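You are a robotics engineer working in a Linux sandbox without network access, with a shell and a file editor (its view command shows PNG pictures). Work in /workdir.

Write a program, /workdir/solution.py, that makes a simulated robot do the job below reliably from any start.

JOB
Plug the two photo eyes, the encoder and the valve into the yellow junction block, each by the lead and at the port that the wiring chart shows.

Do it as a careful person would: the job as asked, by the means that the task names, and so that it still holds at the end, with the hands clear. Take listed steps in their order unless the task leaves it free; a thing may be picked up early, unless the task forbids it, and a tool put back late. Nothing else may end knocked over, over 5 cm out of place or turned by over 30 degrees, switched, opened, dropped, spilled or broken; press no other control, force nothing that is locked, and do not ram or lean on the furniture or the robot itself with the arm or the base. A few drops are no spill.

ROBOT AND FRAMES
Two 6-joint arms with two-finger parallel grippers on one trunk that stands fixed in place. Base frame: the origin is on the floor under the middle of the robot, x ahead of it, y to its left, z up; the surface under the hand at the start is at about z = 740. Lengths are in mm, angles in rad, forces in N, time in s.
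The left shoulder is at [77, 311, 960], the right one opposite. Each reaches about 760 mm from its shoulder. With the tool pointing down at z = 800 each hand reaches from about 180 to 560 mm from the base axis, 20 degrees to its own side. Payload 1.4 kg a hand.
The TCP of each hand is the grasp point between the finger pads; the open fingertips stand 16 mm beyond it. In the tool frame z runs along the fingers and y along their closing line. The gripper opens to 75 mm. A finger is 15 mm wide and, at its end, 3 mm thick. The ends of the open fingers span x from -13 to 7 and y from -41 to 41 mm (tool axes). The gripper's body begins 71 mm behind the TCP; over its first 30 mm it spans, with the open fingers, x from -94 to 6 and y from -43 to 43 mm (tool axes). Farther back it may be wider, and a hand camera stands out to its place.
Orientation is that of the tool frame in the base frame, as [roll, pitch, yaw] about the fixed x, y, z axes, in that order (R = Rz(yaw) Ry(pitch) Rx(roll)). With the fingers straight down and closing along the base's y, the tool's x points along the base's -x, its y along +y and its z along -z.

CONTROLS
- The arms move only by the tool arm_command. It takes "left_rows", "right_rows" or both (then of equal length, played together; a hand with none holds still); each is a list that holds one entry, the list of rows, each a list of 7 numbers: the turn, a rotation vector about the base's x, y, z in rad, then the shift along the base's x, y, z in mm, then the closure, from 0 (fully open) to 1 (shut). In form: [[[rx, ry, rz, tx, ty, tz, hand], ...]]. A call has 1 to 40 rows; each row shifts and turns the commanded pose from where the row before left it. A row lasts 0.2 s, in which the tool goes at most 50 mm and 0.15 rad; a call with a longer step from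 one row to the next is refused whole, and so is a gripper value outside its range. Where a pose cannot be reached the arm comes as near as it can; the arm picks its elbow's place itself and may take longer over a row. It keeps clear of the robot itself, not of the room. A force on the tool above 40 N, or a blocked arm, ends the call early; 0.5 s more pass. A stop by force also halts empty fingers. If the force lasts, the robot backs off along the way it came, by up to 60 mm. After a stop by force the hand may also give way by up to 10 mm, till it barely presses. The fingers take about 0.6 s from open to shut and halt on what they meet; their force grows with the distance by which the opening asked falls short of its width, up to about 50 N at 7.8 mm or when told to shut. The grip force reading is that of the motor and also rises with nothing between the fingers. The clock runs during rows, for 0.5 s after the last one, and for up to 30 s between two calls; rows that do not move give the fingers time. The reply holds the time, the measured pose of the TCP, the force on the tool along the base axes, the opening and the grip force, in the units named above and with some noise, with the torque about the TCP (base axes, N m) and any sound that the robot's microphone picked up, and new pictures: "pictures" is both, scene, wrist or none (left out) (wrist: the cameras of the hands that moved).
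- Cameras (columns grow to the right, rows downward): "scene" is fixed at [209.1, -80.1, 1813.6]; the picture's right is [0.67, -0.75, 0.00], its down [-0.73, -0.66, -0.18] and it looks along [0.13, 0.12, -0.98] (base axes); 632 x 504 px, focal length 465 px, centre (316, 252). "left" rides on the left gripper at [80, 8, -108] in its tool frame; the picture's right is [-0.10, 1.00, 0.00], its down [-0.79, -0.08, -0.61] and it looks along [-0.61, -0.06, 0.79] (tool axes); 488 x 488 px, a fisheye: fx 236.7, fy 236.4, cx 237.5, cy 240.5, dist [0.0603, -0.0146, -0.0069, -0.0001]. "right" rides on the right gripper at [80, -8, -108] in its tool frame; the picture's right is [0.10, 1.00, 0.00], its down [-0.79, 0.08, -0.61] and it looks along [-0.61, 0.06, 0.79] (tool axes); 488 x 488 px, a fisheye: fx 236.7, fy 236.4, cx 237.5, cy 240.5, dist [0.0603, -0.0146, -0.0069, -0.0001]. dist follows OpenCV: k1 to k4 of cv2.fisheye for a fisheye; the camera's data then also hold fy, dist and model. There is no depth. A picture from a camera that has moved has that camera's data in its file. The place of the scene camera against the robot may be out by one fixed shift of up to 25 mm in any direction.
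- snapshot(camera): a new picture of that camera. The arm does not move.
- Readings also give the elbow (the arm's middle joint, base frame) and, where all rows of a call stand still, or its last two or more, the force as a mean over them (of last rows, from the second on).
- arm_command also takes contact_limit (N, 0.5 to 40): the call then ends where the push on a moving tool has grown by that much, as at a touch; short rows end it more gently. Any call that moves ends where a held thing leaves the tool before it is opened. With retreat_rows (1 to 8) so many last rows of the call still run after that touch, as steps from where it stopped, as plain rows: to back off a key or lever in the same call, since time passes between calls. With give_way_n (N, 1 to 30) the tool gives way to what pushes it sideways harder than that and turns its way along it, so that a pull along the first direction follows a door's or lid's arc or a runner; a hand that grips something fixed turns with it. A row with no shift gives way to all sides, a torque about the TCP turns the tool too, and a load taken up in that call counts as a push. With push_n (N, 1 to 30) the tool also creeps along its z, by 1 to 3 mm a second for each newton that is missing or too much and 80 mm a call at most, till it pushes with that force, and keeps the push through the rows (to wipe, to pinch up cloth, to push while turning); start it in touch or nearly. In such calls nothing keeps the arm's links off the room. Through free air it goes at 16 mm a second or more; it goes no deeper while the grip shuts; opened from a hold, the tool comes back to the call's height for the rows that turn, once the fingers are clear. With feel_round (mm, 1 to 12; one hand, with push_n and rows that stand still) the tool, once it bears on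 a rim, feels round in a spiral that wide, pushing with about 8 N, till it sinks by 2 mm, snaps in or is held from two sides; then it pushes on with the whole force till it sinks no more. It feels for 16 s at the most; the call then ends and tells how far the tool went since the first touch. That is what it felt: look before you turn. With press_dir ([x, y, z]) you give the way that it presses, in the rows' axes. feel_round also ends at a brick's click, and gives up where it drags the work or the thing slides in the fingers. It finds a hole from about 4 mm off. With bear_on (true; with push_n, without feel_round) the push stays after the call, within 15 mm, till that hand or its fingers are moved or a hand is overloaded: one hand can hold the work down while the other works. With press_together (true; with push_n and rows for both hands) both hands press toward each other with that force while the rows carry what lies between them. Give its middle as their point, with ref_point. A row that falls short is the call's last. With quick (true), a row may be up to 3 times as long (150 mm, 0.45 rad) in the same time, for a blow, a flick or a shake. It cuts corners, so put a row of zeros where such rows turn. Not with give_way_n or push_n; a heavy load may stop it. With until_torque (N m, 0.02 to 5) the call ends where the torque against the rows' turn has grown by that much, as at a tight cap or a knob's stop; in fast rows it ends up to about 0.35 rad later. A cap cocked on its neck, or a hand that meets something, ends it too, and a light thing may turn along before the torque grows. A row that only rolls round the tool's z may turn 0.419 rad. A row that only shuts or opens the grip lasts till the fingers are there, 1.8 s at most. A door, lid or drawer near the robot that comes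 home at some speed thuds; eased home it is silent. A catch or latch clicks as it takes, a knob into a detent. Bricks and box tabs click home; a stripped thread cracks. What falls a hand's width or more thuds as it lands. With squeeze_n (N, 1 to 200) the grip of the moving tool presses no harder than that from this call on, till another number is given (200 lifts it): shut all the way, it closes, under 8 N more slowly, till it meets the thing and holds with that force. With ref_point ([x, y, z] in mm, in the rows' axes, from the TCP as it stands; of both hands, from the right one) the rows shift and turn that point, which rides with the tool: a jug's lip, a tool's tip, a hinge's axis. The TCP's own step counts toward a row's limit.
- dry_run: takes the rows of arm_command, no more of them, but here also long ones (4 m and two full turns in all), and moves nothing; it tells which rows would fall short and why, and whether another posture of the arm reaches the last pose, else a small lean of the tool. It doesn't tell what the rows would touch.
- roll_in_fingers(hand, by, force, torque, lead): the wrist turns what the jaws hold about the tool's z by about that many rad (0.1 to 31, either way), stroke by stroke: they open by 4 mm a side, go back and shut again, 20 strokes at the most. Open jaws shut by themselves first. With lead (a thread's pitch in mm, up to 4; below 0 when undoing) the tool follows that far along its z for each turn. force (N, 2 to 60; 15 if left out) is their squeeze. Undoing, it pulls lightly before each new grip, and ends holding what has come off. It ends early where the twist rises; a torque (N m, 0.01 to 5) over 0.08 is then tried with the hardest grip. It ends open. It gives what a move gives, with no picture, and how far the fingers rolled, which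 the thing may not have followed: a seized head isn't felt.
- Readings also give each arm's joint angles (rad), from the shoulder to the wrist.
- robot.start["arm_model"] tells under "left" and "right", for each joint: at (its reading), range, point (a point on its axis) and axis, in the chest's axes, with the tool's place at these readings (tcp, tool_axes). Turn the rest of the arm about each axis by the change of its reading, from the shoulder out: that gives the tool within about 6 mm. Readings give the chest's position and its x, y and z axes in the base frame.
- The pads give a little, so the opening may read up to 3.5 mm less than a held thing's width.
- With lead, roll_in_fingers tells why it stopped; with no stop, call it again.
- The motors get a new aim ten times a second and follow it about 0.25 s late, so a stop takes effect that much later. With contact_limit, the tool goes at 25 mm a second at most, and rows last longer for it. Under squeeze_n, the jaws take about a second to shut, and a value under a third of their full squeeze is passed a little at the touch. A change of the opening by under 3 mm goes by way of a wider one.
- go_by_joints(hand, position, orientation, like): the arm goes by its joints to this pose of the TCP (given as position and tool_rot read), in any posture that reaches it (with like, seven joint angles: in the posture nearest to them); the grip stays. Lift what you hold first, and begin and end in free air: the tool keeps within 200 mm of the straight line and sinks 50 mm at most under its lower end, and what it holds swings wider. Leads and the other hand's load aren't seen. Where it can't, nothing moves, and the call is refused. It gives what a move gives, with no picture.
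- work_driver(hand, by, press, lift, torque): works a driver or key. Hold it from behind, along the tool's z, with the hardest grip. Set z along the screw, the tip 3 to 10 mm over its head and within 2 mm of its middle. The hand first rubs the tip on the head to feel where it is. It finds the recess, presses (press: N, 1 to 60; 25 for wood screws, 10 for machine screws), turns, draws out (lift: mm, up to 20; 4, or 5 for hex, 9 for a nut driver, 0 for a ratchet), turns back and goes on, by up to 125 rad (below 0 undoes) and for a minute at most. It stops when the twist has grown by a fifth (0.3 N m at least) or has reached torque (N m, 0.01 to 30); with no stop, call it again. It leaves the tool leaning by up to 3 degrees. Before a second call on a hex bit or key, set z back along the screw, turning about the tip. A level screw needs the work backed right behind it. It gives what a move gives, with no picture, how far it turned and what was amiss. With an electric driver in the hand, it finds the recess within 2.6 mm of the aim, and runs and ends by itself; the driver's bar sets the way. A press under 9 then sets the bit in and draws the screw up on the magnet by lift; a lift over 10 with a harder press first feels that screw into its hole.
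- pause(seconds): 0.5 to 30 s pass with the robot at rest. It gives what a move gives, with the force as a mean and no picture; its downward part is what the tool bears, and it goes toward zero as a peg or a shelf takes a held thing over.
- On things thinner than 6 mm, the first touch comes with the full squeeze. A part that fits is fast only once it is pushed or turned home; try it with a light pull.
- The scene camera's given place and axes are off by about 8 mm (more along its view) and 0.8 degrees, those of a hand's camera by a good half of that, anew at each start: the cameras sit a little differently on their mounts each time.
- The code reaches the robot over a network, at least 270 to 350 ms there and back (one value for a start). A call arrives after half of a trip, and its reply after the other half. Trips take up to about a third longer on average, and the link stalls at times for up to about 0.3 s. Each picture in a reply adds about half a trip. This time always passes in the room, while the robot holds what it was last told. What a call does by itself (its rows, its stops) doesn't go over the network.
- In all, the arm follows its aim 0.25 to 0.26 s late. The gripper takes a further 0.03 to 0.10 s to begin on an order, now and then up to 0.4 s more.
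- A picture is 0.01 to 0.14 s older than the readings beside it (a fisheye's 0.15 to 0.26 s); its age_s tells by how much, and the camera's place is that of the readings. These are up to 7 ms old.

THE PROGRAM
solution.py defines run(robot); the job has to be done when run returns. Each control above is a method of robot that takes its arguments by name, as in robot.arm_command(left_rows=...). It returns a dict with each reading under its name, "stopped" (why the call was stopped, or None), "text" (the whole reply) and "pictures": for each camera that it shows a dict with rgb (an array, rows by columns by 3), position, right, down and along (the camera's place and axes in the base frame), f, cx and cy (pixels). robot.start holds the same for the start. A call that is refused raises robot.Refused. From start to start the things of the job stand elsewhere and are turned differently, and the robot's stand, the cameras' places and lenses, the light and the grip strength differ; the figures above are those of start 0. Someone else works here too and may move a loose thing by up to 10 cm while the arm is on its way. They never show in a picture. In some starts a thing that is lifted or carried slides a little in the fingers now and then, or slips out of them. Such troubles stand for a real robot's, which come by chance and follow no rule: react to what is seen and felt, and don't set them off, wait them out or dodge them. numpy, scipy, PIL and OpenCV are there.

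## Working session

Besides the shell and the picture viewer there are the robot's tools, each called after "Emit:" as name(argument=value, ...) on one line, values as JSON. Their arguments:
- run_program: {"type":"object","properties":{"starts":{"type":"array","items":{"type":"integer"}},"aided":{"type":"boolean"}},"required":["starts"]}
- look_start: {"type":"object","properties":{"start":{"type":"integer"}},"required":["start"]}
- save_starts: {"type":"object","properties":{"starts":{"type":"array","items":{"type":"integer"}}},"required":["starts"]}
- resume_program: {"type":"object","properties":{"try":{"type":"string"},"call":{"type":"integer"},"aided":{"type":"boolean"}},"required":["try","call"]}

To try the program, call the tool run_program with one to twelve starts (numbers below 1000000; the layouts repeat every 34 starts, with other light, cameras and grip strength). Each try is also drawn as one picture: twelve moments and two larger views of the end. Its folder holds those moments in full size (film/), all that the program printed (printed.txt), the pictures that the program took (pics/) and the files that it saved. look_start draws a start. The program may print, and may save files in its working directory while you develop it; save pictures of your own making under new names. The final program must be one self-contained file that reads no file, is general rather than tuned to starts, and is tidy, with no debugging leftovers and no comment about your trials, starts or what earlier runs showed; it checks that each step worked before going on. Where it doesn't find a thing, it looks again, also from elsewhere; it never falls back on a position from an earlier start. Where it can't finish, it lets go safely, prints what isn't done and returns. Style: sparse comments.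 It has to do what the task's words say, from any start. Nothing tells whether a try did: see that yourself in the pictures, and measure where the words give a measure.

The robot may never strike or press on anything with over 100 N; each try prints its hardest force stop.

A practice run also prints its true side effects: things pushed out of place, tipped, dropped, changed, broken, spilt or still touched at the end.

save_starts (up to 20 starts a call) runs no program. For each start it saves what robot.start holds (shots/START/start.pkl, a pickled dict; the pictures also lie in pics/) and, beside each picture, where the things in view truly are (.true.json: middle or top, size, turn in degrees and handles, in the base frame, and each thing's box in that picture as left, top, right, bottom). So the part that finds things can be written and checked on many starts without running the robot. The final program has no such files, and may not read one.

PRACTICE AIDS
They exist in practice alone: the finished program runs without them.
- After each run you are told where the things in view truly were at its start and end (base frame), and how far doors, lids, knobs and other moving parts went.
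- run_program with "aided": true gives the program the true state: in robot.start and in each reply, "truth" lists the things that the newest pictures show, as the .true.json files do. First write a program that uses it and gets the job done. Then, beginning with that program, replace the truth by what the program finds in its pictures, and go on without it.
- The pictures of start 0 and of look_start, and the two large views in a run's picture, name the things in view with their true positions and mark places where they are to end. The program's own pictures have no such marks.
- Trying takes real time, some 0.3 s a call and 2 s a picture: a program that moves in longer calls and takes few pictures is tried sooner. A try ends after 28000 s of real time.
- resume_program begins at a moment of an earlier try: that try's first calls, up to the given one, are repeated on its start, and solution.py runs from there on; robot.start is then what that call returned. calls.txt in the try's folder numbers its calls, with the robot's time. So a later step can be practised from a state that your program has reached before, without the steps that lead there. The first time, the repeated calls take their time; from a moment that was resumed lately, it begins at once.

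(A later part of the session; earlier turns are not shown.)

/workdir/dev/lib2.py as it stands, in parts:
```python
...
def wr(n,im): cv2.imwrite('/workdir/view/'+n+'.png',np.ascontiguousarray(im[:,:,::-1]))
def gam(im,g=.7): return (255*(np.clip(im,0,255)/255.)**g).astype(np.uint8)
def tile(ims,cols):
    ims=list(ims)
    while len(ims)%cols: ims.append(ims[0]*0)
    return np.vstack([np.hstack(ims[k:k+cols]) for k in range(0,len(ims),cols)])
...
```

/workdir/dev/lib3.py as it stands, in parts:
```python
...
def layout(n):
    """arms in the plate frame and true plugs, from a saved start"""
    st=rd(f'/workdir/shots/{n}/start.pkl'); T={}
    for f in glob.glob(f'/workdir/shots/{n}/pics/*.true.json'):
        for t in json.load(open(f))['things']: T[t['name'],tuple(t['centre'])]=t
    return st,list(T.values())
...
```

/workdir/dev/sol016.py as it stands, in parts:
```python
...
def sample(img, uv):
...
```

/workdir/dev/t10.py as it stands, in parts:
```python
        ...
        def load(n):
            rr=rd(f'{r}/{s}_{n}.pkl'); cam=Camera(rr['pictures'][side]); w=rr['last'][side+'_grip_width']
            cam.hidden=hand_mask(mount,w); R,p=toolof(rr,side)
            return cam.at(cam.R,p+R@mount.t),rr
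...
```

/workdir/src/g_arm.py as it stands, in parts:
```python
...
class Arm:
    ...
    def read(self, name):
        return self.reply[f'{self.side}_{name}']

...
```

```bash
cd /workdir; cat src/e_spot.py src/e_wiring.py src/f_kin.py src/g_arm.py
```

```text
def tone(cam, colour):
    """How much each pixel looks like the given lead or like steel, from 0 to 1; NaN where it is hidden."""
    if colour not in cam.tones:
        light, blue, green = np.moveaxis(features(cv2.GaussianBlur(cam.image, (0, 0), .6)), -1, 0)
        pixels = np.stack(np.meshgrid(*map(np.arange, light.shape[::-1])), -1)
        shown = cam.shows(pixels) & (cam.hidden == 0)
        bench = shown & (blue >= np.percentile(blue[shown], 70))
        blue, green = blue - np.median(blue[bench]) + .42, green - np.median(green[bench]) + .03
        warm = np.clip(-blue / .4 - .5, 0, 1)
        plain = np.clip(2 - np.abs(green) / .1, 0, 1) * (1 - warm)
        grey = np.clip((.38 - blue) / .2, 0, 1)
        if colour == 'black':
            around = cv2.blur(cv2.morphologyEx(cv2.medianBlur(light, 5), cv2.MORPH_CLOSE, np.ones((33, 33))), (21, 21))
            dark = np.minimum(around, np.median(light[bench]) + .25) - light
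            value = plain * np.clip(dark / .5 - .3, 0, 1) * np.clip(grey + np.maximum(dark / .4 - 1.4, 0), 0, 1)
        else:
            value = {'steel': plain * grey, 'green': np.clip(green / .45, 0, 1) * (1 - warm), 'purple': np.clip(-green / .42, 0, 1) * (1 - warm),
                     'orange': np.clip((.2 - blue) / 1.2, 0, 1) * np.clip(1.5 - np.abs(green + .1) / .2, 0, 1)}[colour]
        cam.tones[colour] = np.where(shown, value, np.nan).astype(np.float32)
    return cam.tones[colour]


def patch(along, across):
    return [(s, t) for s in along for t in across]


# Patches of a plug seen from the side (mm along and across it), and which must show more of its colour than which.
PATCHES = [patch((-11, -6, -1, 5.5), (-4.8, -2)), patch((-11, -6, -1, 5.5), (4.8, 2)),
           patch((-11, -5, 1, 6), (-8.3,)), patch((-11, -5, 1, 6), (8.3,)),
           patch((2, 5.5), (-3.5, 0, 3.5)), patch((8.7, 12), (-3.5, 0, 3.5)), patch((18, 23, 29), (0,)),
           patch((-15, -20, -25), (0,)), patch((-16, -21), (-6.5, 6.5))]
CONTRASTS = np.array([(0, 2), (1, 3), (4, 5), (4, 6), (7, 8)])
SPOTS, NUT = np.vstack(PATCHES), np.array(patch((11, 13.5), (-3, 0, 3)))
MEMBERS = np.repeat(np.eye(len(PATCHES), dtype=np.float32), [len(p) for p in PATCHES], axis=0)


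def likeness(cams, colour, centres, tips):
    """How well plugs at these centres with these tip directions fit the pictures, up to about 1."""
    total, weights = 0, 0
    for cam in cams:
        across = unit(np.cross(tips, centres - cam.t))
        uv = cam.project(centres)
        along, across = ((cam.project(centres + 10 * v) - cam.project(centres - 10 * v)) / 20 for v in (tips, across))
        values, steel = (sample(tone(cam, name), uv[:, None] + spots[:, :1] * along[:, None] + spots[:, 1:] * across[:, None]) for name, spots in ((colour, SPOTS), ('steel', NUT)))
        seen = np.isfinite(values) @ MEMBERS
        means = np.nan_to_num(values) @ MEMBERS / (seen + 1e-6)
        known = (seen[:, CONTRASTS] > 0).all(-1)
        contrast = np.where(known, means[:, CONTRASTS[:, 0]] - means[:, CONTRASTS[:, 1]], .3)
        weight = known[:, 2] * known.mean(1) * np.minimum(norm(along), 1.5)
        nut = np.minimum(.55 + np.nan_to_num(steel, nan=.5).mean(1), 1)
        total, weights = total + weight * nut * (contrast.mean(1) + contrast.min(1)) / 2, weights + weight
    return total / np.maximum(weights, .3)


def fit_plug(cams, colour, centre, tip, spread, axes=np.eye(3)):
    """The best fitting plug near a guess. The spread holds three shifts and three turns in the given axes."""
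    spread = np.array(spread, float) + 1e-6

    def plugs(x):
        return centre + x[:, :3] @ axes.T, unit(tip + np.cross(x[:, 3:] @ axes.T, tip))

    def score(x, _):
        return likeness(cams, colour, *plugs(x)) - .004 * ((x / spread) ** 2).sum(1)

    centres, tips = plugs(climb(score, spread, 700)[None])
    return Plug(centres[0], tips[0], likeness(cams, colour, centres, tips)[0])


def scan(cam, colour, places):
    """The plugs that one picture shows lying at any of these places, best first."""
    value = tone(cam, colour)
    known = np.isfinite(value).astype(np.float32)
    size = 237 / np.median(norm(places - cam.t))
    near, wide = (cv2.GaussianBlur(np.nan_to_num(value), (0, 0), s * size) / (cv2.GaussianBlur(known, (0, 0), s * size) + 1e-3) for s in (3, 10))
    bulge = sample((near - wide) * known, cam.project(places))
    places = places[np.argsort(-bulge)[:min(900, (bulge > .12).sum())]]
    tips = heading(np.arange(0, 360, 15.))
    centres, tips = (places[:, None] + 3 * tips).reshape(-1, 3), np.tile(tips, (len(places), 1))
    scores = likeness([cam], colour, centres, tips)
    found = []
    while len(found) < 4 and scores.max(initial=0) > .27:
        k = scores.argmax()
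        found.append(Plug(centres[k], tips[k], scores[k]))
        scores[norm(centres - centres[k]) < 30] = 0
    return found


def find_plugs(cams, colour, places):
    """The plugs of a lead that the pictures agree on, best first; they may lie higher than the places."""
    found = []
    for cam, guess in sorted(((cam, g) for cam in cams for g in scan(cam, colour, places)), key=lambda g: -g[1].score):
        if any(plug.score > .4 and norm(cam.project(plug.centre) - cam.project(guess.centre)) < 8 for plug in found):
            continue
        plug = fit_plug(cams, colour, guess.centre, guess.tip, (3, 3, 1, 0, 0, .15))
        if plug.score < .45 and len(cams) > 1:
            sight = unit(cam.t - guess.centre)
            side = unit(np.cross(sight, Y + .1 * Z))
            raised = fit_plug(cams, colour, guess.centre + 15 * sight, guess.tip, (2, 2, 30, .3, .3, .1), np.c_[side, np.cross(sight, side), sight])
            plug = raised if raised.score > plug.score + .1 else plug
        found.append(plug._replace(score=plug.score - .1 * (abs(plug.centre[0]) < 50)))
    found.sort(key=lambda plug: -plug.score)
    return [plug for k, plug in enumerate(found) if plug.score > .36 and all(norm(plug.centre - o.centre) > 30 for o in found[:k])]


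# Chart frame: x into its face, y to the left, z up the face from its foot; mm.
CHART_LEAN = turn(Y * np.radians(30))
CHART_PORTS = {port: (0, 137.5 - 55 * k, 117) for k, port in enumerate('ABCDEF')}
CHART_DEVICES = {name: (0, 152 - 101.3 * k, 189) for k, name in enumerate(('near eye', 'far eye', 'encoder', 'valve'))}
CHART = [Box('label', (0, 1), (-210, 210), (0, 303)), Box('yellow', (-.2, 0), (-168, 168), (47, 106)),
         *[Cyl('black', 0, (y, 91), 9, (-.4, -.2)) for _, y, _ in CHART_PORTS.values()]]


def line_colour(cam, place):
    """The colour of the upright line at this place of the chart: '' for bare paper, None where it is not in view."""
    uv = cam.project(np.add(place, [[(0, y, z) for z in (-3, 0, 3)] for y in range(-16, 17, 2)]))
    if not cam.shows(uv).all() or sample(cam.hidden, uv).any():
        return None
    across = features(sample(cam.image, uv).mean(1))
    inks = (across[5:-5] - across[across[:, 0].argmax()]) / SPREAD
    ink = inks[norm(inks).argmax()]
    looks = unit(np.array([np.subtract(LOOKS[colour], LOOKS['label']) for colour in COLOURS]) / SPREAD)
    log('   ink', ink, looks @ unit(ink))  # dev
    return COLOURS[(looks @ ink).argmax()] if norm(ink) > 1.2 else ''


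def read_chart(cam):
    """The leads that the chart asks for and the two ends of its foot; None unless the picture shows all of it."""
    place = spot_bar(cam, 66, (280, 440), (30, 200))
    if place is None:
        return None
    axes = turn(Z * place[3])
    face, share = register(cam.within(axes @ CHART_LEAN, place[:3] - 38 * axes[:, 0]), CHART, 1.5)
    log('chart', place, share)  # dev
    devices, ports = ({name: line_colour(face, at) for name, at in names.items()} for names in (CHART_DEVICES, CHART_PORTS))
    if share < .4 or Counter(devices.values()) != Counter(COLOURS) or Counter(ports.values()) != Counter(COLOURS + ('', '')):
        return None
    leads = [Lead(colour, device, port, np.sign(SOCKETS[device][1])) for device, colour in devices.items() for port in ports if ports[port] == colour]
    return leads, (cam.t + (np.outer([-210, 210], Y) - face.t) @ face.R @ cam.R.T) * [1, 1, 0]


class Chain:
    """Kinematics of one arm."""

    def __init__(self, start, side):
        model = start['arm_model'][side]
        axes, origin = np.array(start['chest axes'], float), np.array(start['chest position'], float)
        self.real = np.flatnonzero(norm(np.array(model['axis'], float)) > .5)
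        self.home = np.array(model['at'])[self.real]
        self.low, self.high = np.array(model['range'])[self.real].T + [[.1], [-.1]]
        self.low[2], self.high[3] = max(self.low[2], .55), min(self.high[3], 1.42)
        self.points = np.array(model['point'])[self.real] @ axes + origin
        self.axes = unit(np.array(model['axis'])[self.real] @ axes)
        self.tcp = np.array(model['tcp']) @ axes + origin
        self.tool = Rotation.from_matrix((np.array(model['tool_axes']) @ axes).T).as_matrix()
        self.datum = self.solve(np.array([400, 300 if side == 'left' else -300, 850.]), pitched(0, 0))[0]

    def corrected(self, offsets, R, origin):
        """This chain in the frame that has axes R and this origin, with offsets added to its joint readings.
        The readings of the TCP's place are taken to be right in the datum posture."""
        chain = copy.copy(self)
        origin = origin + self.forward(self.datum + offsets)[0] - self.forward(self.datum)[0]
        chain.home, chain.axes, chain.tool = self.home - offsets, self.axes @ R, R.T @ self.tool
        chain.points, chain.tcp = (self.points - origin) @ R, (self.tcp - origin) @ R
        return chain

    def margin(self, q):
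        return np.minimum((q - self.low) * [1, 1, .5, 1, 1, 1], self.high - q).min(-1)

    def forward(self, q):
        """TCP, tool axes, Jacobian and joint places, for any number of postures."""
        q = np.asarray(q, float)
        angle = (q - self.home)[..., None, None]
        cross = np.cross(np.eye(3), self.axes[:, None])
        turns = np.eye(3) + np.sin(angle) * cross + (1 - np.cos(angle)) * (cross @ cross)
        R, t = np.broadcast_to(np.eye(3), q.shape[:-1] + (3, 3)), 0
        axes, joints = [], []
        for k, point in enumerate(self.points):
            axes.append(R @ self.axes[k])
            joints.append(R @ point + t)
            R = R @ turns[..., k, :, :]
            t = joints[-1] - R @ point
        p, axes, joints = R @ self.tcp + t, np.stack(axes, -2), np.stack(joints, -2)
        J = np.concatenate([np.cross(axes, p[..., None, :] - joints), axes], -1).swapaxes(-1, -2)
        return p, R @ self.tool, J, joints

    def solve(self, p, R, seed=None, rounds=40, weight=(1, 1, 1, 200, 200, 200), slack=0):
        """Postures for any number of poses, and whether each is within easy reach."""
        q = np.broadcast_to(self.home if seed is None else seed, np.shape(p)[:-1] + (6,))
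        low, high = self.low - slack, self.high + slack
        for _ in range(rounds):
            at, axes, J, _ = self.forward(q)
            off = rotvec((R @ axes.swapaxes(-1, -2)).reshape(-1, 3, 3)).reshape(at.shape)
            error = np.concatenate([p - at, off], -1) * weight
            if norm(error).max(initial=0) < .02:
                break
            Jt = J.swapaxes(-1, -2) * weight
            pull = (Jt @ error[..., None])[..., 0]
            Jt = Jt * np.where(pull > 0, q < high, q > low)[..., None]
            step = np.linalg.solve(Jt @ Jt.swapaxes(-1, -2) + 100 * np.eye(6), Jt @ error[..., None])[..., 0]
            q = np.clip(q + step * np.minimum(1, .4 / (np.abs(step).max(-1, keepdims=True) + 1e-9)), low, high)
        return q, norm(error) < 1

    def nearest(self, p, R, seed):
        """Postures that come as near to the poses as the joints allow. Height counts most, the tool's axes least."""
        return self.solve(p, R, self.solve(p, R, seed)[0], 30, (1, 1, 4, 90, 90, 90), .05)[0]


STIFFNESS = np.array([250, 250, 300, 11, 11, 11]) * 1e3  # of the joints, N mm / rad
SLOP = np.array([.012, .012, .012, .04, .03, .03])  # usual errors of the joint readings
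STAND = [((-300, -217, 0), (161, 217, 853))]  # the robot's own, in the base frame


def hand_balls(width):
    """Balls that fill the hand: x, y, z in the tool frame and radius. The first two are the fingertips."""
    finger = [(0, 2, 11, 5), (-2, 3.5, -2, 6), (-16, 3.5, -4, 5), (-2, 7, -22, 8), (-30, 7, -22, 7), (-8, 12, -50, 12), (-48, 12, -50, 12)]
    fingers = [(x, side * (y + width / 2), z, r) for x, y, z, r in finger for side in (1, -1)]
    body = [(x, y, z, 10) for x in (-84, -44, -4) for y in (-33, 0, 33) for z in (-81, -115, -150)]
    return np.array(fingers + body + [(84, 0, -114, 22), (40, 0, -115, 18), (-44, 0, -190, 45)])


def box_distance(P, boxes):
    """Distance of points from the nearest box (lowest and highest corner); negative within it."""
    low, high = np.swapaxes(boxes, 0, 1)
    beyond = np.maximum(low - P[..., None, :], P[..., None, :] - high)
    return (norm(np.maximum(beyond, 0)) + np.minimum(beyond.max(-1), 0)).min(-1)


def place_balls(p, R, width):
    balls = hand_balls(width)
    return p[..., None, :] + balls[:, :3] @ R.swapaxes(-1, -2), balls[:, 3]


class Arm:
    """One arm. Its poses are in the plate's frame, as far as that is known, and its postures are joint readings.
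    These lead to the pose by the chain 'true'; the links themselves, whose limits hold too, follow the chain 'body'."""

    def __init__(self, robot, side, origin):
        self.robot, self.side, self.sign = robot, side, 1 if side == 'left' else -1
        self.reply, self.heard, self.short, self.width = robot.start, '', False, 75
        self.chain = Chain(robot.start, side)
        self.true = self.body = self.chain.corrected(0, np.eye(3), origin)
        self.eye = Camera(robot.start['pictures'][side]).within(*self.reading[::-1])
        self.rest = self.chain.solve(np.array([260, 462. * self.sign, 975]), pitched(0, 0))[0]
        self.sightings = []

    def read(self, name):
        return self.reply[f'{self.side}_{name}']

    @property
    def reading(self):
        return np.array(self.read('position')), Rotation.from_euler('xyz', self.read('tool_rot')).as_matrix()

    @property
    def q(self):
        q = np.array(self.read('joint angles'))[self.chain.real]
        (p, R), (at, axes, J, _) = self.reading, self.chain.forward(q)
        weight = np.array([1, 1, 1, 200, 200, 200.])
        return q + np.linalg.lstsq(J * weight[:, None], np.r_[p - at, rotvec(R @ axes.T)] * weight, 1e-2)[0]

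    @property
    def pose(self):
        return self.true.forward(self.q)[:2]

    def solve(self, p, R, seed=None, rounds=40):
        """Postures for the poses, and how far each stays from the joints' limits; negative where it is out of reach."""
        q, ok = self.true.solve(p, R, seed, rounds)
        links, fine = self.body.solve(p, R, q, 12)
        return q, np.where(ok & fine, np.minimum(self.true.margin(q), self.body.margin(links)), -1)

    def nearest(self, p, R, seed=None):
        links = self.body.nearest(p, R, seed)
        return self.true.nearest(*self.body.forward(links)[:2], links)

    def send(self, steps, **options):
        rows = [[*map(float, step), 1 - self.width / 75] for step in steps]
        for k in range(0, len(rows), 40):
            try:
                self.reply = self.robot.arm_command(**{self.side + '_rows': [rows[k:k + 40]]}, **options)
            except self.robot.Refused as refusal:
                raise Trouble(f'the {self.side} arm refused: {refusal}') from refusal
            count_call(self)  # dev
            self.heard += ' '.join(line for line in self.reply['text'].splitlines() if line.startswith('heard'))
            log_heard(self)  # dev
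            self.short = 'out of reach' in self.reply['text']
            if self.reply['stopped']:
                raise Trouble(f'the {self.side} arm {self.reply["stopped"].split(" (the")[0]}')

    def grip(self, width):
        self.width = width
        self.send(np.zeros((3, 6)))

    def play(self, path, speed=45, start=None):
        """Moves through the postures, counted from the given one or from where the arm stands."""
        path = np.vstack([self.q if start is None else start, *path])
        fine = np.vstack([np.linspace(a, b, 20, endpoint=False) for a, b in zip(path, path[1:])] + [path[-1]])
        p, R = self.chain.forward(fine)[:2]
        cost = np.max([norm(np.diff(p, axis=0)) / speed, norm(rotvec(R[1:] @ R[:-1].swapaxes(1, 2))) / .003 / speed,
                       np.abs(np.diff(fine, axis=0)).max(1) / .13], 0)
        total = np.r_[0, np.cumsum(cost + 1e-9)]
        at = np.linspace(0, total[-1], int(total[-1]) + 2)
        p, R = self.chain.forward(np.stack([np.interp(at, total, joint) for joint in fine.T], -1))[:2]
        self.send(np.c_[rotvec(R[1:] @ R[:-1].swapaxes(1, 2)), np.diff(p, axis=0)], **({'contact_limit': 25} if speed < 5 else {}))

    def line(self, p, R, speed=20, via=()):
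        at, axes = self.pose
        points = np.array([at, *via, p])
        total = np.r_[0, np.cumsum(norm(np.diff(points, axis=0)) + 1e-9)]
        share = np.linspace(0, 1, 2 + int(total[-1] / 25))[1:]
        points = np.stack([np.interp(share * total[-1], total, values) for values in points.T], -1)
        self.play(self.nearest(points, turn(share[:, None] * rotvec(R @ axes.T)) @ axes, self.q), speed)

    def shift(self, by, speed=20):
        p, R = self.pose
        self.line(p + by, R, speed)

    def travel(self, goal, room, speed=45):
        """Goes to a posture over whatever stands between."""
        ends = np.array([self.q, goal])
        p, R = self.true.forward(np.linspace(*ends, 25))[:2]
        level = (p[:, 2] + room.lack(*place_balls(p, R, self.width))).max()
        p, R, rise = p[[0, -1]], R[[0, -1]], np.maximum(level - p[[0, -1], 2], 0)
        self.play(self.nearest(p + rise[:, None] * Z, R, ends), speed)
        if rise[1] > 0 or self.short:
            self.play([goal], speed)

    def elbow_room(self, q):
        """How far the hand stays from the robot's stand."""
        centres, radii = place_balls(*self.chain.forward(q)[:2], 0)
        return (box_distance(centres, STAND) - radii).min(-1)

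    def loaded(self, q, force):
        """The posture to ask for so that the soft arm stands at q and presses with this force."""
        return q + force @ self.true.forward(q)[2][..., :3, :] / STIFFNESS

    def look(self):
        self.send(np.zeros((1, 6)), pictures='wrist')
        return self.camera()

    def camera(self):
        cam = Camera(self.reply['pictures'][self.side]).at(self.eye.R, self.eye.t)
        cam.hidden = hand_mask(cam, max(self.read('grip_width'), 0))
        p, R = self.pose
        return cam.at(R @ self.eye.R, p + R @ self.eye.t)

    def tool(self, cam):
        """The pose of the tool that carries this camera."""
        R = cam.R @ self.eye.R.T
        return cam.t - R @ self.eye.t, R


def calibrate(arms, guess):
    """Fits the plate's place and turn and the joints' offsets to all sightings of the plate."""
    def chains(x):
        return [arm.chain.corrected(offsets, turn(Z * x[3]), x[:3]) for arm, offsets in zip(arms, x[4:].reshape(2, 6))]

    def misfit(x):
        parts = [[(x[2] - BENCH_Z) / 2], x[4:] / np.tile(SLOP, 2)]
        for arm, chain in zip(arms, chains(x)):
            if arm.sightings:
                q, p, R = map(np.array, zip(*arm.sightings))
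                at, axes = chain.forward(q)[:2]
                parts += [(at - p).ravel() / 2, rotvec(axes @ R.swapaxes(1, 2)).ravel() / .01]
        return np.concatenate(parts)

    x = least_squares(misfit, guess, loss='soft_l1', f_scale=2, x_scale=np.r_[np.ones(3), np.full(13, .003)], max_nfev=12).x
    for arm, chain in zip(arms, chains(x)):
        arm.true, arm.body = chain, arm.chain.corrected(0, turn(Z * x[3]), x[:3])
    return x
```

```bash
cd /workdir; cat src/h_plan.py; cat dev/devlog.py
```

```text
PAD = np.array([-2., 0, 9])  # where a held plug's axis crosses the pads
SLANT = 63  # degrees between the fingers and a plug that is to go into a socket
SLANTS = [SLANT, 75, 88, 102, 115]
LENGTH = 518  # of a lead, between the centres of its plugs
SEAT = 15  # height of a seated plug's centre over its socket
Rest = namedtuple('Rest', 'centre tip lean')


class Grasp(namedtuple('Grasp', 'arm slant flip lean neck skew cost', defaults=[0, 0, 0])):
    def pose(self, plug):
        return grasp_pose(plug.centre, plug.tip, *self[1:6])


def grasp_pose(centre, tip, slant, flip, lean, neck=0, skew=0):
    """TCP, tool axes and the way out for holding a lying plug by its body or its neck. The fingers stand at slant
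    to the plug, with the camera on the tip's side if flip is 1. The hand leans about the plug's axis and is
    skewed about the vertical, so that shutting it turns the plug."""
    slant, flip, lean, neck, skew = (np.asarray(v)[..., None] for v in (np.radians(slant), flip, np.radians(lean), neck, np.radians(skew)))
    hold = centre - np.where(neck, 27, 4.5) * tip
    tip = tip * np.cos(skew) + np.cross(Z, tip) * np.sin(skew)
    side = unit(np.cross(Z, tip))
    down = np.cross(side, tip) * np.cos(lean) + side * np.sin(lean)
    x, z = np.sin(slant) * flip * tip - np.cos(slant) * down, np.cos(slant) * flip * tip + np.sin(slant) * down
    R = np.stack([x, np.cross(z, x), z], -1)
    reach = (((FINGER - PAD) @ R.swapaxes(-1, -2)) * down[..., None, :]).sum(-1).max(-1, keepdims=True)
    depth = (6.7 - np.where(neck, 4.5, 8) * np.abs(np.sin(lean))) / np.cos(lean)
    return hold - R @ PAD + (depth - reach) * down, R, unit(R @ unit([82, 0, -117]) - down)


def combine(*values):
    return [grid.ravel() for grid in np.meshgrid(*values, indexing='ij')]


class Room:
    """What the hands must keep clear of."""

    def __init__(self):
        self.leads, self.seated = [], {}

    @property
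    def solids(self):
        return PLATE + [part for name, colour in self.seated.items() for part in plug_model(colour, SOCKETS[name] + SEAT * Z)[2:]]

    def stalks(self):
        """Each seated plug with the stiff part of its cable, as a box."""
        return [(SOCKETS[name] - [9, 9, 0], SOCKETS[name] + [9, 9, 60]) for name in self.seated]

    def fixtures(self):
        return [(part.lo, part.hi) for part in PLATE if part.mat != MATS.index('hole') and part.hi[2] - part.lo[2] > 5] + self.stalks() + [((-64, -359, 0), (64, 359, 10))]

    def arches(self):
        """The boxes within which cables arch from their seated plugs."""
        boxes = []
        for lead in self.leads:
            ys = [SOCKETS[name][1] for name in (lead.device, lead.port) if name in self.seated]
            if len(ys) == 2:
                boxes.append(((0, min(ys) - 25, -200), (210, max(ys) + 25, 210)))
            elif ys:
                ys.append(ys[0] + 150 * lead.side)
                boxes.append(((0, min(ys) - 10, -200), (65, max(ys) + 10, 145)))
        return boxes

    def lack(self, centres, radii):
        """By how much these balls would have to rise to pass over all that stands below them."""
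        low, high = np.swapaxes(self.fixtures() + self.arches(), 0, 1)
        beside = np.maximum(low - centres[..., None, :], centres[..., None, :] - high)[..., :2].max(-1)
        ground = np.where(beside < radii[:, None] + 15, high[:, 2], 10).max(-1)
        return (ground + 35 + radii - centres[..., 2]).max(-1)

    def clearance(self, p, R, width):
        centres, radii = place_balls(p, R, width)
        gaps = box_distance(centres, self.fixtures()) - radii
        gaps[..., 6:] = np.minimum(gaps, centres[..., 2] - radii)[..., 6:]
        gaps[..., :14] += 9
        return gaps.min(-1)

    def tangle(self, p, R):
        """How deep the hand reaches into the arches."""
        if not self.arches():
            return 0
        centres, radii = place_balls(p, R, 22)
        return np.maximum(radii - box_distance(centres, self.arches()), 0).max(-1)


def stance(room, arm, name):
    """The best pose for an arm to hold a plug over a socket, and its cost."""
    azimuths = np.arange(-75, 76, 5.)
    R = np.array([pitched(azimuth, SLANT) for azimuth in azimuths])
    p = SOCKETS[name] + (SEAT + 4.5) * Z - R @ PAD
    (low, margin), (_, above) = (arm.solve(p + rise * Z, R) for rise in (0, 50))
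    pressing = arm.loaded(low, -17 * Z)
    cost = np.abs(azimuths) / 3 + 100 * np.maximum(.25 - np.min([margin, above, arm.true.margin(pressing)], 0), 0)
    cost += 3 * np.maximum(12 - room.clearance(p, R, 24), 0) + 2 * np.maximum(15 - arm.elbow_room(pressing), 0)
    cost[(margin < 0) | (above < 0)] = np.inf
    k = cost.argmin()
    log('stance', name, arm.side, azimuths[k], cost[k])  # dev
    return (p[k] + 50 * Z, R[k]), cost[k]


def good_stances(room, arms, name):
    options = {arm: stance(room, arm, name) for arm in arms}
    limit = max(min(cost for _, cost in options.values()) + 8, 30)
    return {arm: pose for arm, (pose, cost) in options.items() if cost < limit}


def grasp_costs(room, arm, centre, tip, slant, flip, lean, neck=0, skew=0):
    p, R, out = grasp_pose(centre, tip, slant, flip, lean, neck, skew)
    cost = np.where(neck, 35 + np.abs(lean) / 2, np.abs(lean) + 4 * np.maximum(np.abs(lean) - 22, 0)) + np.abs(skew) / 2
    cost = cost + 4 * np.maximum(14 - room.clearance(p, R, 22), 0) + room.tangle(p, R)
    go = np.flatnonzero(cost < 250)
    q, margin = arm.solve(p[go], R[go], rounds=25)
    go, q, margin = go[margin >= 0], q[margin >= 0], margin[margin >= 0]
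    ok = (arm.solve(p[go] + 40 * out[go], R[go], q, 8)[1] >= 0) & (arm.elbow_room(q) > 10)
    extra = np.full(len(cost), np.inf)
    extra[go[ok]] = 100 * np.maximum(.1 - margin[ok], 0)
    return cost + extra


def best_grasps(room, arms, plug, slants, flips, necks, skews):
    """The grasps of a plug, each with its best lean, best first."""
    found, leans = [], np.arange(-60, 61, 5.)
    slant, flip, neck, skew, lean = combine(slants, flips, necks, skews, leans)
    for arm in arms:
        cost = grasp_costs(room, arm, plug.centre, plug.tip, slant, flip, lean, neck, skew) + np.abs(slant - 80) / 10 * (1 + 2 * neck)
        best = cost.reshape(-1, len(leans)).argmin(1) + np.arange(0, len(cost), len(leans))
        found += [Grasp(arm, slant[k], flip[k], lean[k], neck[k], skew[k], cost[k]) for k in best if np.isfinite(cost[k])]
    return sorted(found, key=lambda grasp: grasp.cost)


def clutter(cams, colours, centres, tips):
    """What share of the bench around each lying plug these leads cover."""
    spots = np.array(patch(range(-50, 31, 8), range(-18, 19, 2)))
    P = centres[:, None] + spots[:, :1] * tips[:, None] + spots[:, 1:] * np.cross(Z, tips)[:, None]
    P[..., 2] = 2
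    values = np.array([np.max([sample(tone(cam, colour), cam.project(P)) for colour in colours], 0) for cam in cams])
    return (np.nan_to_num(np.fmin.reduce(values)) > .3).mean(1)


def resting_places(plug, cams, colours, anchor):
    """Places on the bench where the plug could be laid: centres, tips and costs."""
    x, y, bearing = combine([90, 105, 120, 140, 165], np.arange(-500, 501, 40), np.arange(45, 121, 15.))
    centres = np.tile(np.c_[x, y, np.full(len(x), 7.)], (2, 1))
    tips = heading(np.r_[bearing, -bearing])
    tail = (plug.centre - 300 * plug.tip if anchor is None else anchor) * [1, 1, 0]
    swing, twist = (np.degrees(np.arccos(np.clip((tips * way).sum(1), -1, 1))) for way in (unit(centres - tail), plug.tip))
    span = norm(centres - tail)
    cost = swing / 5 + twist / 10 + norm(centres - plug.centre) / 25 + 200 * clutter(cams, colours, centres, tips)
    cost += np.maximum(250 - span, 0) / 5 + np.maximum(span - (320 if anchor is None else 380), 0) / 4
    return centres, tips, cost


def cheapest(options):
    cost, grasp, rest = min(options, key=lambda option: option[0], default=(np.inf, None, None))
    log('plan', cost, grasp and grasp.arm.side, grasp and np.array(grasp[1:]), rest and np.r_[rest.centre[:2], np.degrees(np.arctan2(rest.tip[1], rest.tip[0])), rest.lean])  # dev
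    if not np.isfinite(cost):
        raise Trouble('the plug is out of reach')
    return grasp, rest


def carries(room, arms, plug, rests, costs, bias):
    """Ways to take a plug and lay it down at one of the rests, whose costs depend on the grasp."""
    for grasp in best_grasps(room, arms, plug, SLANTS, [1, -1], [0, 1], [0])[:16]:
        totals = costs(grasp)
        best = np.argsort(totals)[:60]
        centres, tips, leans = (values[best] for values in rests)
        totals = totals[best] + grasp_costs(room, grasp.arm, centres, tips, grasp.slant, grasp.flip, leans) / 2
        k = totals.argmin()
        yield totals[k] / 2 + grasp.cost * .7 + 5 + bias(grasp), grasp, Rest(centres[k], tips[k], leans[k])


def plan_slide(room, arms, plug, end, bias):
    """A grasp of the plug, and how to set it down at the end of its lane."""
    bearing, leans = combine([85, 95, 105, 115], np.arange(-40, 41, 10))
    rests = Rest(np.tile(end, (len(leans), 1)), heading(bearing * np.sign(end[1])), leans)
    return cheapest(carries(room, arms, plug, rests, lambda _: np.abs(bearing - 92), bias))


def sweep(leading, trailing, start, side):
    """A way for a lead's leading plug that lifts the cable off the bench, draws the trailing plug straight to the
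    start of its lane, and lays the cable down along the lane."""
    way, bend = unit((leading - trailing) * [1, 1, 0]), start - 50 * side * Y
    pull = np.clip(np.degrees(np.arctan2(trailing[0] - bend[0], max((bend - trailing)[1] * side, 100))), -15, 45)
    pivots = np.repeat([leading - LENGTH * way, bend], [4, 6], axis=0) * [1, 1, 0]
    bearings = np.r_[np.linspace(np.degrees(np.arcsin(-way[0])), pull, 4), np.linspace(pull, 0, 3), np.zeros(3)]
    rises = np.radians([12, 25, 38, 52, 52, 52, 50, 38, 25, 12])[:, None]
    return pivots + (LENGTH - 15) * (np.cos(rises) * heading(side * (90 + bearings)) + np.sin(rises) * Z)


def plan_pick(room, arms, inserting, plug, resting, bias):
    """A grasp of the plug and, unless it will do for the socket, where to set the plug down."""
    def costs(grasp):
        return place + (ready[grasp.arm] if turns_in_hand(grasp, inserting) else np.min([again, *(v + 30 for v in ready.values())], 0) + 30)

    options = [(grasp.cost + bias(grasp), grasp, None) for grasp in best_grasps(room, inserting, plug, [SLANT], [1], [0], [-20, -10, 0, 10, 20])]
    if min([option[0] for option in options], default=np.inf) > 25:
        centres, tips, place = resting()
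        k, leans = combine(np.argsort(place)[:120], np.arange(-20, 21, 10))
        centres, tips, place = centres[k], tips[k], place[k]
        ready = {arm: 1.5 * grasp_costs(room, arm, centres, tips, SLANT, 1, leans) for arm in inserting}
        again = np.min([grasp_costs(room, arm, centres, tips, 100, 1, leans) for arm in inserting], 0) + 45
        options += carries(room, arms, plug, Rest(centres, tips, leans), costs, bias)
    return cheapest(options)


def turns_in_hand(grasp, inserting):
    """Whether a plug fetched with this grasp can go on to its socket without being let go."""
    return grasp.arm in inserting and grasp.flip > 0 and not grasp.neck


import pickle, time
np.set_printoptions(precision=2, suppress=True, linewidth=250, legacy='1.25')
DEV = dict(call=0, n=0, t=0, pic={}, dumps=[], t0=time.time())
def count_call(arm):
    DEV['call'] += 1; DEV['t'] = arm.reply['time_s']
    first = arm.reply['text'].split('\n')[0]
    if not first.startswith('time_s'): log('  text:', arm.reply['text'].split('time_s')[0][:300].replace('\n', ' | '))
    extra = [l for l in arm.reply['text'].split('chest axes')[-1].split('\n')[1:] if l and not l.startswith(('truth', 'picture', 'stops so far'))]
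    if extra: log('  tail:', ' | '.join(extra)[:300])
    if arm.reply.get('pictures'): DEV['pic'][arm.side] = DEV['call'], DEV['n']; DEV['n'] += 1
def log_heard(arm):
    for l in arm.reply['text'].splitlines():
        if l.startswith('heard') or 'out of reach' in l: log('  !!', l[:160])
def log(*a):
    with open('log.txt', 'a') as f: print('%d %.0f' % (DEV['call'], DEV['t']), *['%.2f' % x if isinstance(x, (float, np.floating)) else x for x in a], file=f)
def say(*a):
    log('###', *a); print(DEV['call'], *a)
def dump(tag, arm, cam, **more):
    more = {k: [tuple(p) for p in v] if k == 'plugs' else tuple(v) if k == 'prior' else v for k, v in more.items()}
    with open('dumps.pkl', 'ab') as f:
        pickle.dump(dict(tag=tag, side=arm.side, call=DEV['pic'][arm.side][0], npic=DEV['pic'][arm.side][1], R=cam.R, t=cam.t, f=cam.f, c=cam.c, k=cam.k, hidden=np.packbits(cam.hidden), q=arm.q, pose=arm.pose,
                         eye=(arm.eye.R, arm.eye.t), width=arm.read('grip_width'), truth=arm.reply.get('truth'), **more), f)
def truths(job, arm, colour, near=None):
    T = [(np.array(t['centre']), t['tilt']) for t in arm.reply.get('truth') or [] if t['name'] == colour + ' plug']
    T = [((c - job.fit[:3]) @ turn(Z * job.fit[3]), c, tilt) for c, tilt in T]
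    if near is not None: return 'T ' + ' '.join('%s %d' % (c, tilt) for p, c, tilt in T if norm(p - near) < 90)
    return 'T ' + ' '.join('%s %d' % (p.round(), tilt) for p, c, tilt in T)
```

```bash
cd /workdir; nproc; free -g | head -2; ls runs | tail -30; cat dev/t47.py; cat dev/lib3.py; cat dev/t42.py | head -30; cat dev/t49.py
```

```text
2
               total        used        free      shared  buff/cache   available
Mem:               3           0           3           0           0           3
019_start63
020_start0
020_start46
020_start56
020_start63
021_start0
021_start63
022_start0
022_start63
023_start17
023_start27
023_start38
023_start46
023_start62
023_start63
024_start0
024_start17
024_start27
024_start38
024_start62
024_start63
025_start0
025_start27
025_start38
025_start39
025_start40
025_start46
025_start57
025_start62
026_start39
exec(open('/workdir/dev/lib3.py').read())
L=pickle.load(open('/workdir/dev/layouts.pkl','rb')); ims=[]
for n,l in L.items():
    st,T=layout(n); pic=st['pictures']['scene']; R=np.c_[pic['right'],pic['down'],pic['along']]; t=np.array(pic['position'])
    x,y=np.meshgrid(np.arange(330,40,-2.6),np.arange(480,-480,-2.6),indexing='ij'); P=np.stack([x+l['plate'][0],y+l['plate'][1],np.full_like(x,742)],-1)
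    v=(P-t)@R; uv=v[...,:2]/v[...,2:]*pic['f']+[pic['cx'],pic['cy']]
    im=gam(sample(pic['rgb'].astype(np.float32),uv),.8).copy(); cv2.putText(im,str(n),(2,14),0,.5,(255,0,0),1); ims.append(im)
wr('a',tile(ims,4))
exec(open('/workdir/dev/lib2.py').read())
VERB=[0]
def log(*a):
    if VERB[0]: print(*a)
def count_call(*a): pass
def dump(*a,**k): pass
for f in sorted(glob.glob('/workdir/src/[g-y]_*.py')): exec(compile(open(f).read(),f,'exec'))
class Fake:
    def __init__(s,st): s.start=st
def layout(n):
    """arms in the plate frame and true plugs, from a saved start"""
    st=rd(f'/workdir/shots/{n}/start.pkl'); T={}
    for f in glob.glob(f'/workdir/shots/{n}/pics/*.true.json'):
        for t in json.load(open(f))['things']: T[t['name'],tuple(t['centre'])]=t
    return st,list(T.values())
def log_heard(*a): pass
exec(open('/workdir/dev/lib3.py').read())
L=pickle.load(open('/workdir/dev/layouts.pkl','rb')); st,_=layout(0); room=Room()
def mk(plate,d4):
    o=np.array([*plate,740.]); arms=[Arm(Fake(st),s,o) for s in ('left','right')]
    for a in arms: a.true=a.chain.corrected(np.radians([0,0,0,d4,0,0]),np.eye(3),o)
    return arms,o
if sys.argv[0].endswith('t42.py'):
  for n,l in L.items():
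    for k,c in enumerate(sorted(l['plugs']['purple'],key=lambda p:p[1])):
        if c[0]<(715 if k==0 else 750): continue
        row=[]
        for d4 in (-4,0,4.8):
            arms,o=mk(l['plate'],d4)
            g=best_grasps(room,arms,Plug(c-o,heading(-90. if k==0 else 90.),1),SLANTS,[1,-1],[0,1],[0])
            row.append('%d/%d/%d/%d c%d'%(*g[0][1:5],g[0].cost) if g else '-')
        print(n,c[:2],row)
exec(open('/workdir/dev/v.py').read().split("if __name__")[0])
def cover(cam,colour,plug,neck):
    spots=np.array(patch(np.arange(-12,12.1,1.5)-(27 if neck else 5),np.arange(-4.5,4.6,1.5)))
    P=plug.centre+spots[:,:1]*plug.tip+spots[:,1:]*unit(np.cross(plug.tip,plug.centre-cam.t))
    uv=cam.project(P)
    return {o:(np.nan_to_num(sample(tone(cam,o),uv))>.5).mean() for o in COLOURS if o!=colour}
rows=[]
for run in sorted(glob.glob('/workdir/runs/02[45]_*')):
    for d in dumps(run):
        if d['tag'] in ('hover',) and d['plugs'] and d['plugs'][0][2]>.45:
            cam=camof(run,d); p=Plug(*d['plugs'][0]); c=[cover(cam,d['colour'],p,n) for n in (0,1)]
            uv=cam.project(p.centre-10*p.tip).astype(int); im=np.pad(cam.rgb,((50,50),(50,50),(0,0)))[uv[1]+10:uv[1]+90,uv[0]+10:uv[0]+90]
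            rows.append((run[-11:],d['call'],d['colour'],c,im))
pickle.dump(rows,open('/workdir/dev/cover.pkl','wb'))
print(len(rows))
for n in (0,1): print(np.percentile([max(r[3][n].values()) for r in rows],[50,70,80,90,95,98]))
rows.sort(key=lambda r:-max(r[3][0].values())); ims=[]
for r in rows[:24]+sorted(rows[24:],key=lambda r:-max(r[3][1].values()))[:8]:
    im=gam(cv2.resize(r[4],None,fx=2.2,fy=2.2,interpolation=cv2.INTER_CUBIC)).copy()
    cv2.putText(im,' '.join('%s%.2f'%(max(c,key=c.get)[0],max(c.values())) for c in r[3]),(2,14),0,.5,(255,0,0),1); cv2.putText(im,r[0].strip('/').replace('start','')+' %d'%r[1],(2,170),0,.45,(255,0,0),1); ims.append(im)
wr('a',tile(ims,8))
```

```bash
cd /workdir; export OMP_NUM_THREADS=1; cat > dev/t50.py <<'E'
exec(open('/workdir/dev/lib3.py').read())
L=pickle.load(open('/workdir/dev/layouts.pkl','rb')); ims=[]
for n in (12,23,26):
    l=L[n]
    st,T=layout(n); pic=st['pictures']['scene']; R=np.c_[pic['right'],pic['down'],pic['along']]; t=np.array(pic['position'])
    x,y=np.meshgrid(np.arange(480,-70,-1.5),np.arange(520,-520,-1.5),indexing='ij'); P=np.stack([x+l['plate'][0],y+l['plate'][1],np.full_like(x,742)],-1)
    v=(P-t)@R; uv=v[...,:2]/v[...,2:]*pic['f']+[pic['cx'],pic['cy']]
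    im=gam(sample(pic['rgb'].astype(np.float32),uv),.8).copy(); cv2.putText(im,str(n),(2,14),0,.5,(255,0,0),1); ims.append(im)
    print(n,l['plate'],{k:np.round(np.array(v)[:,:2]-l['plate'][:2]).tolist() for k,v in l['plugs'].items()},[ (np.round(np.array(t['centre'])[:2]-l['plate'][:2]),t.get('turn'),t.get('size')) for t in T if 'chart' in t['name']][:1])
wr('a',tile(ims,2))
E
python3 dev/t50.py; ls shots/12/pics; python3 -c "
import json,glob
for f in glob.glob('/workdir/shots/12/pics/*scene*.true.json'):
    print([t for t in json.load(open(f))['things'] if 'chart' in t['name']])"
```

```text
12 [343.04 -52.07] {'orange': [[143.0, 357.0], [186.0, -161.0]], 'green': [[94.0, 254.0], [97.0, -265.0]], 'purple': [[223.0, 252.0], [290.0, -259.0]], 'black': [[129.0, 187.0], [184.0, -330.0]]} []
23 [441.36  -0.54] {'orange': [[116.0, 367.0], [186.0, -145.0]], 'green': [[92.0, 250.0], [106.0, -269.0]], 'purple': [[337.0, 282.0], [227.0, -221.0]], 'black': [[146.0, 289.0], [156.0, -227.0]]} []
26 [435.47  17.06] {'orange': [[132.0, 331.0], [132.0, -188.0]], 'green': [[109.0, 266.0], [96.0, -253.0]], 'purple': [[224.0, 179.0], [308.0, -332.0]], 'black': [[162.0, 256.0], [156.0, -264.0]]} []
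000_left.json
000_left.png
000_left.true.json
000_right.json
000_right.png
000_right.true.json
000_scene.json
000_scene.png
000_scene.true.json
[]
```

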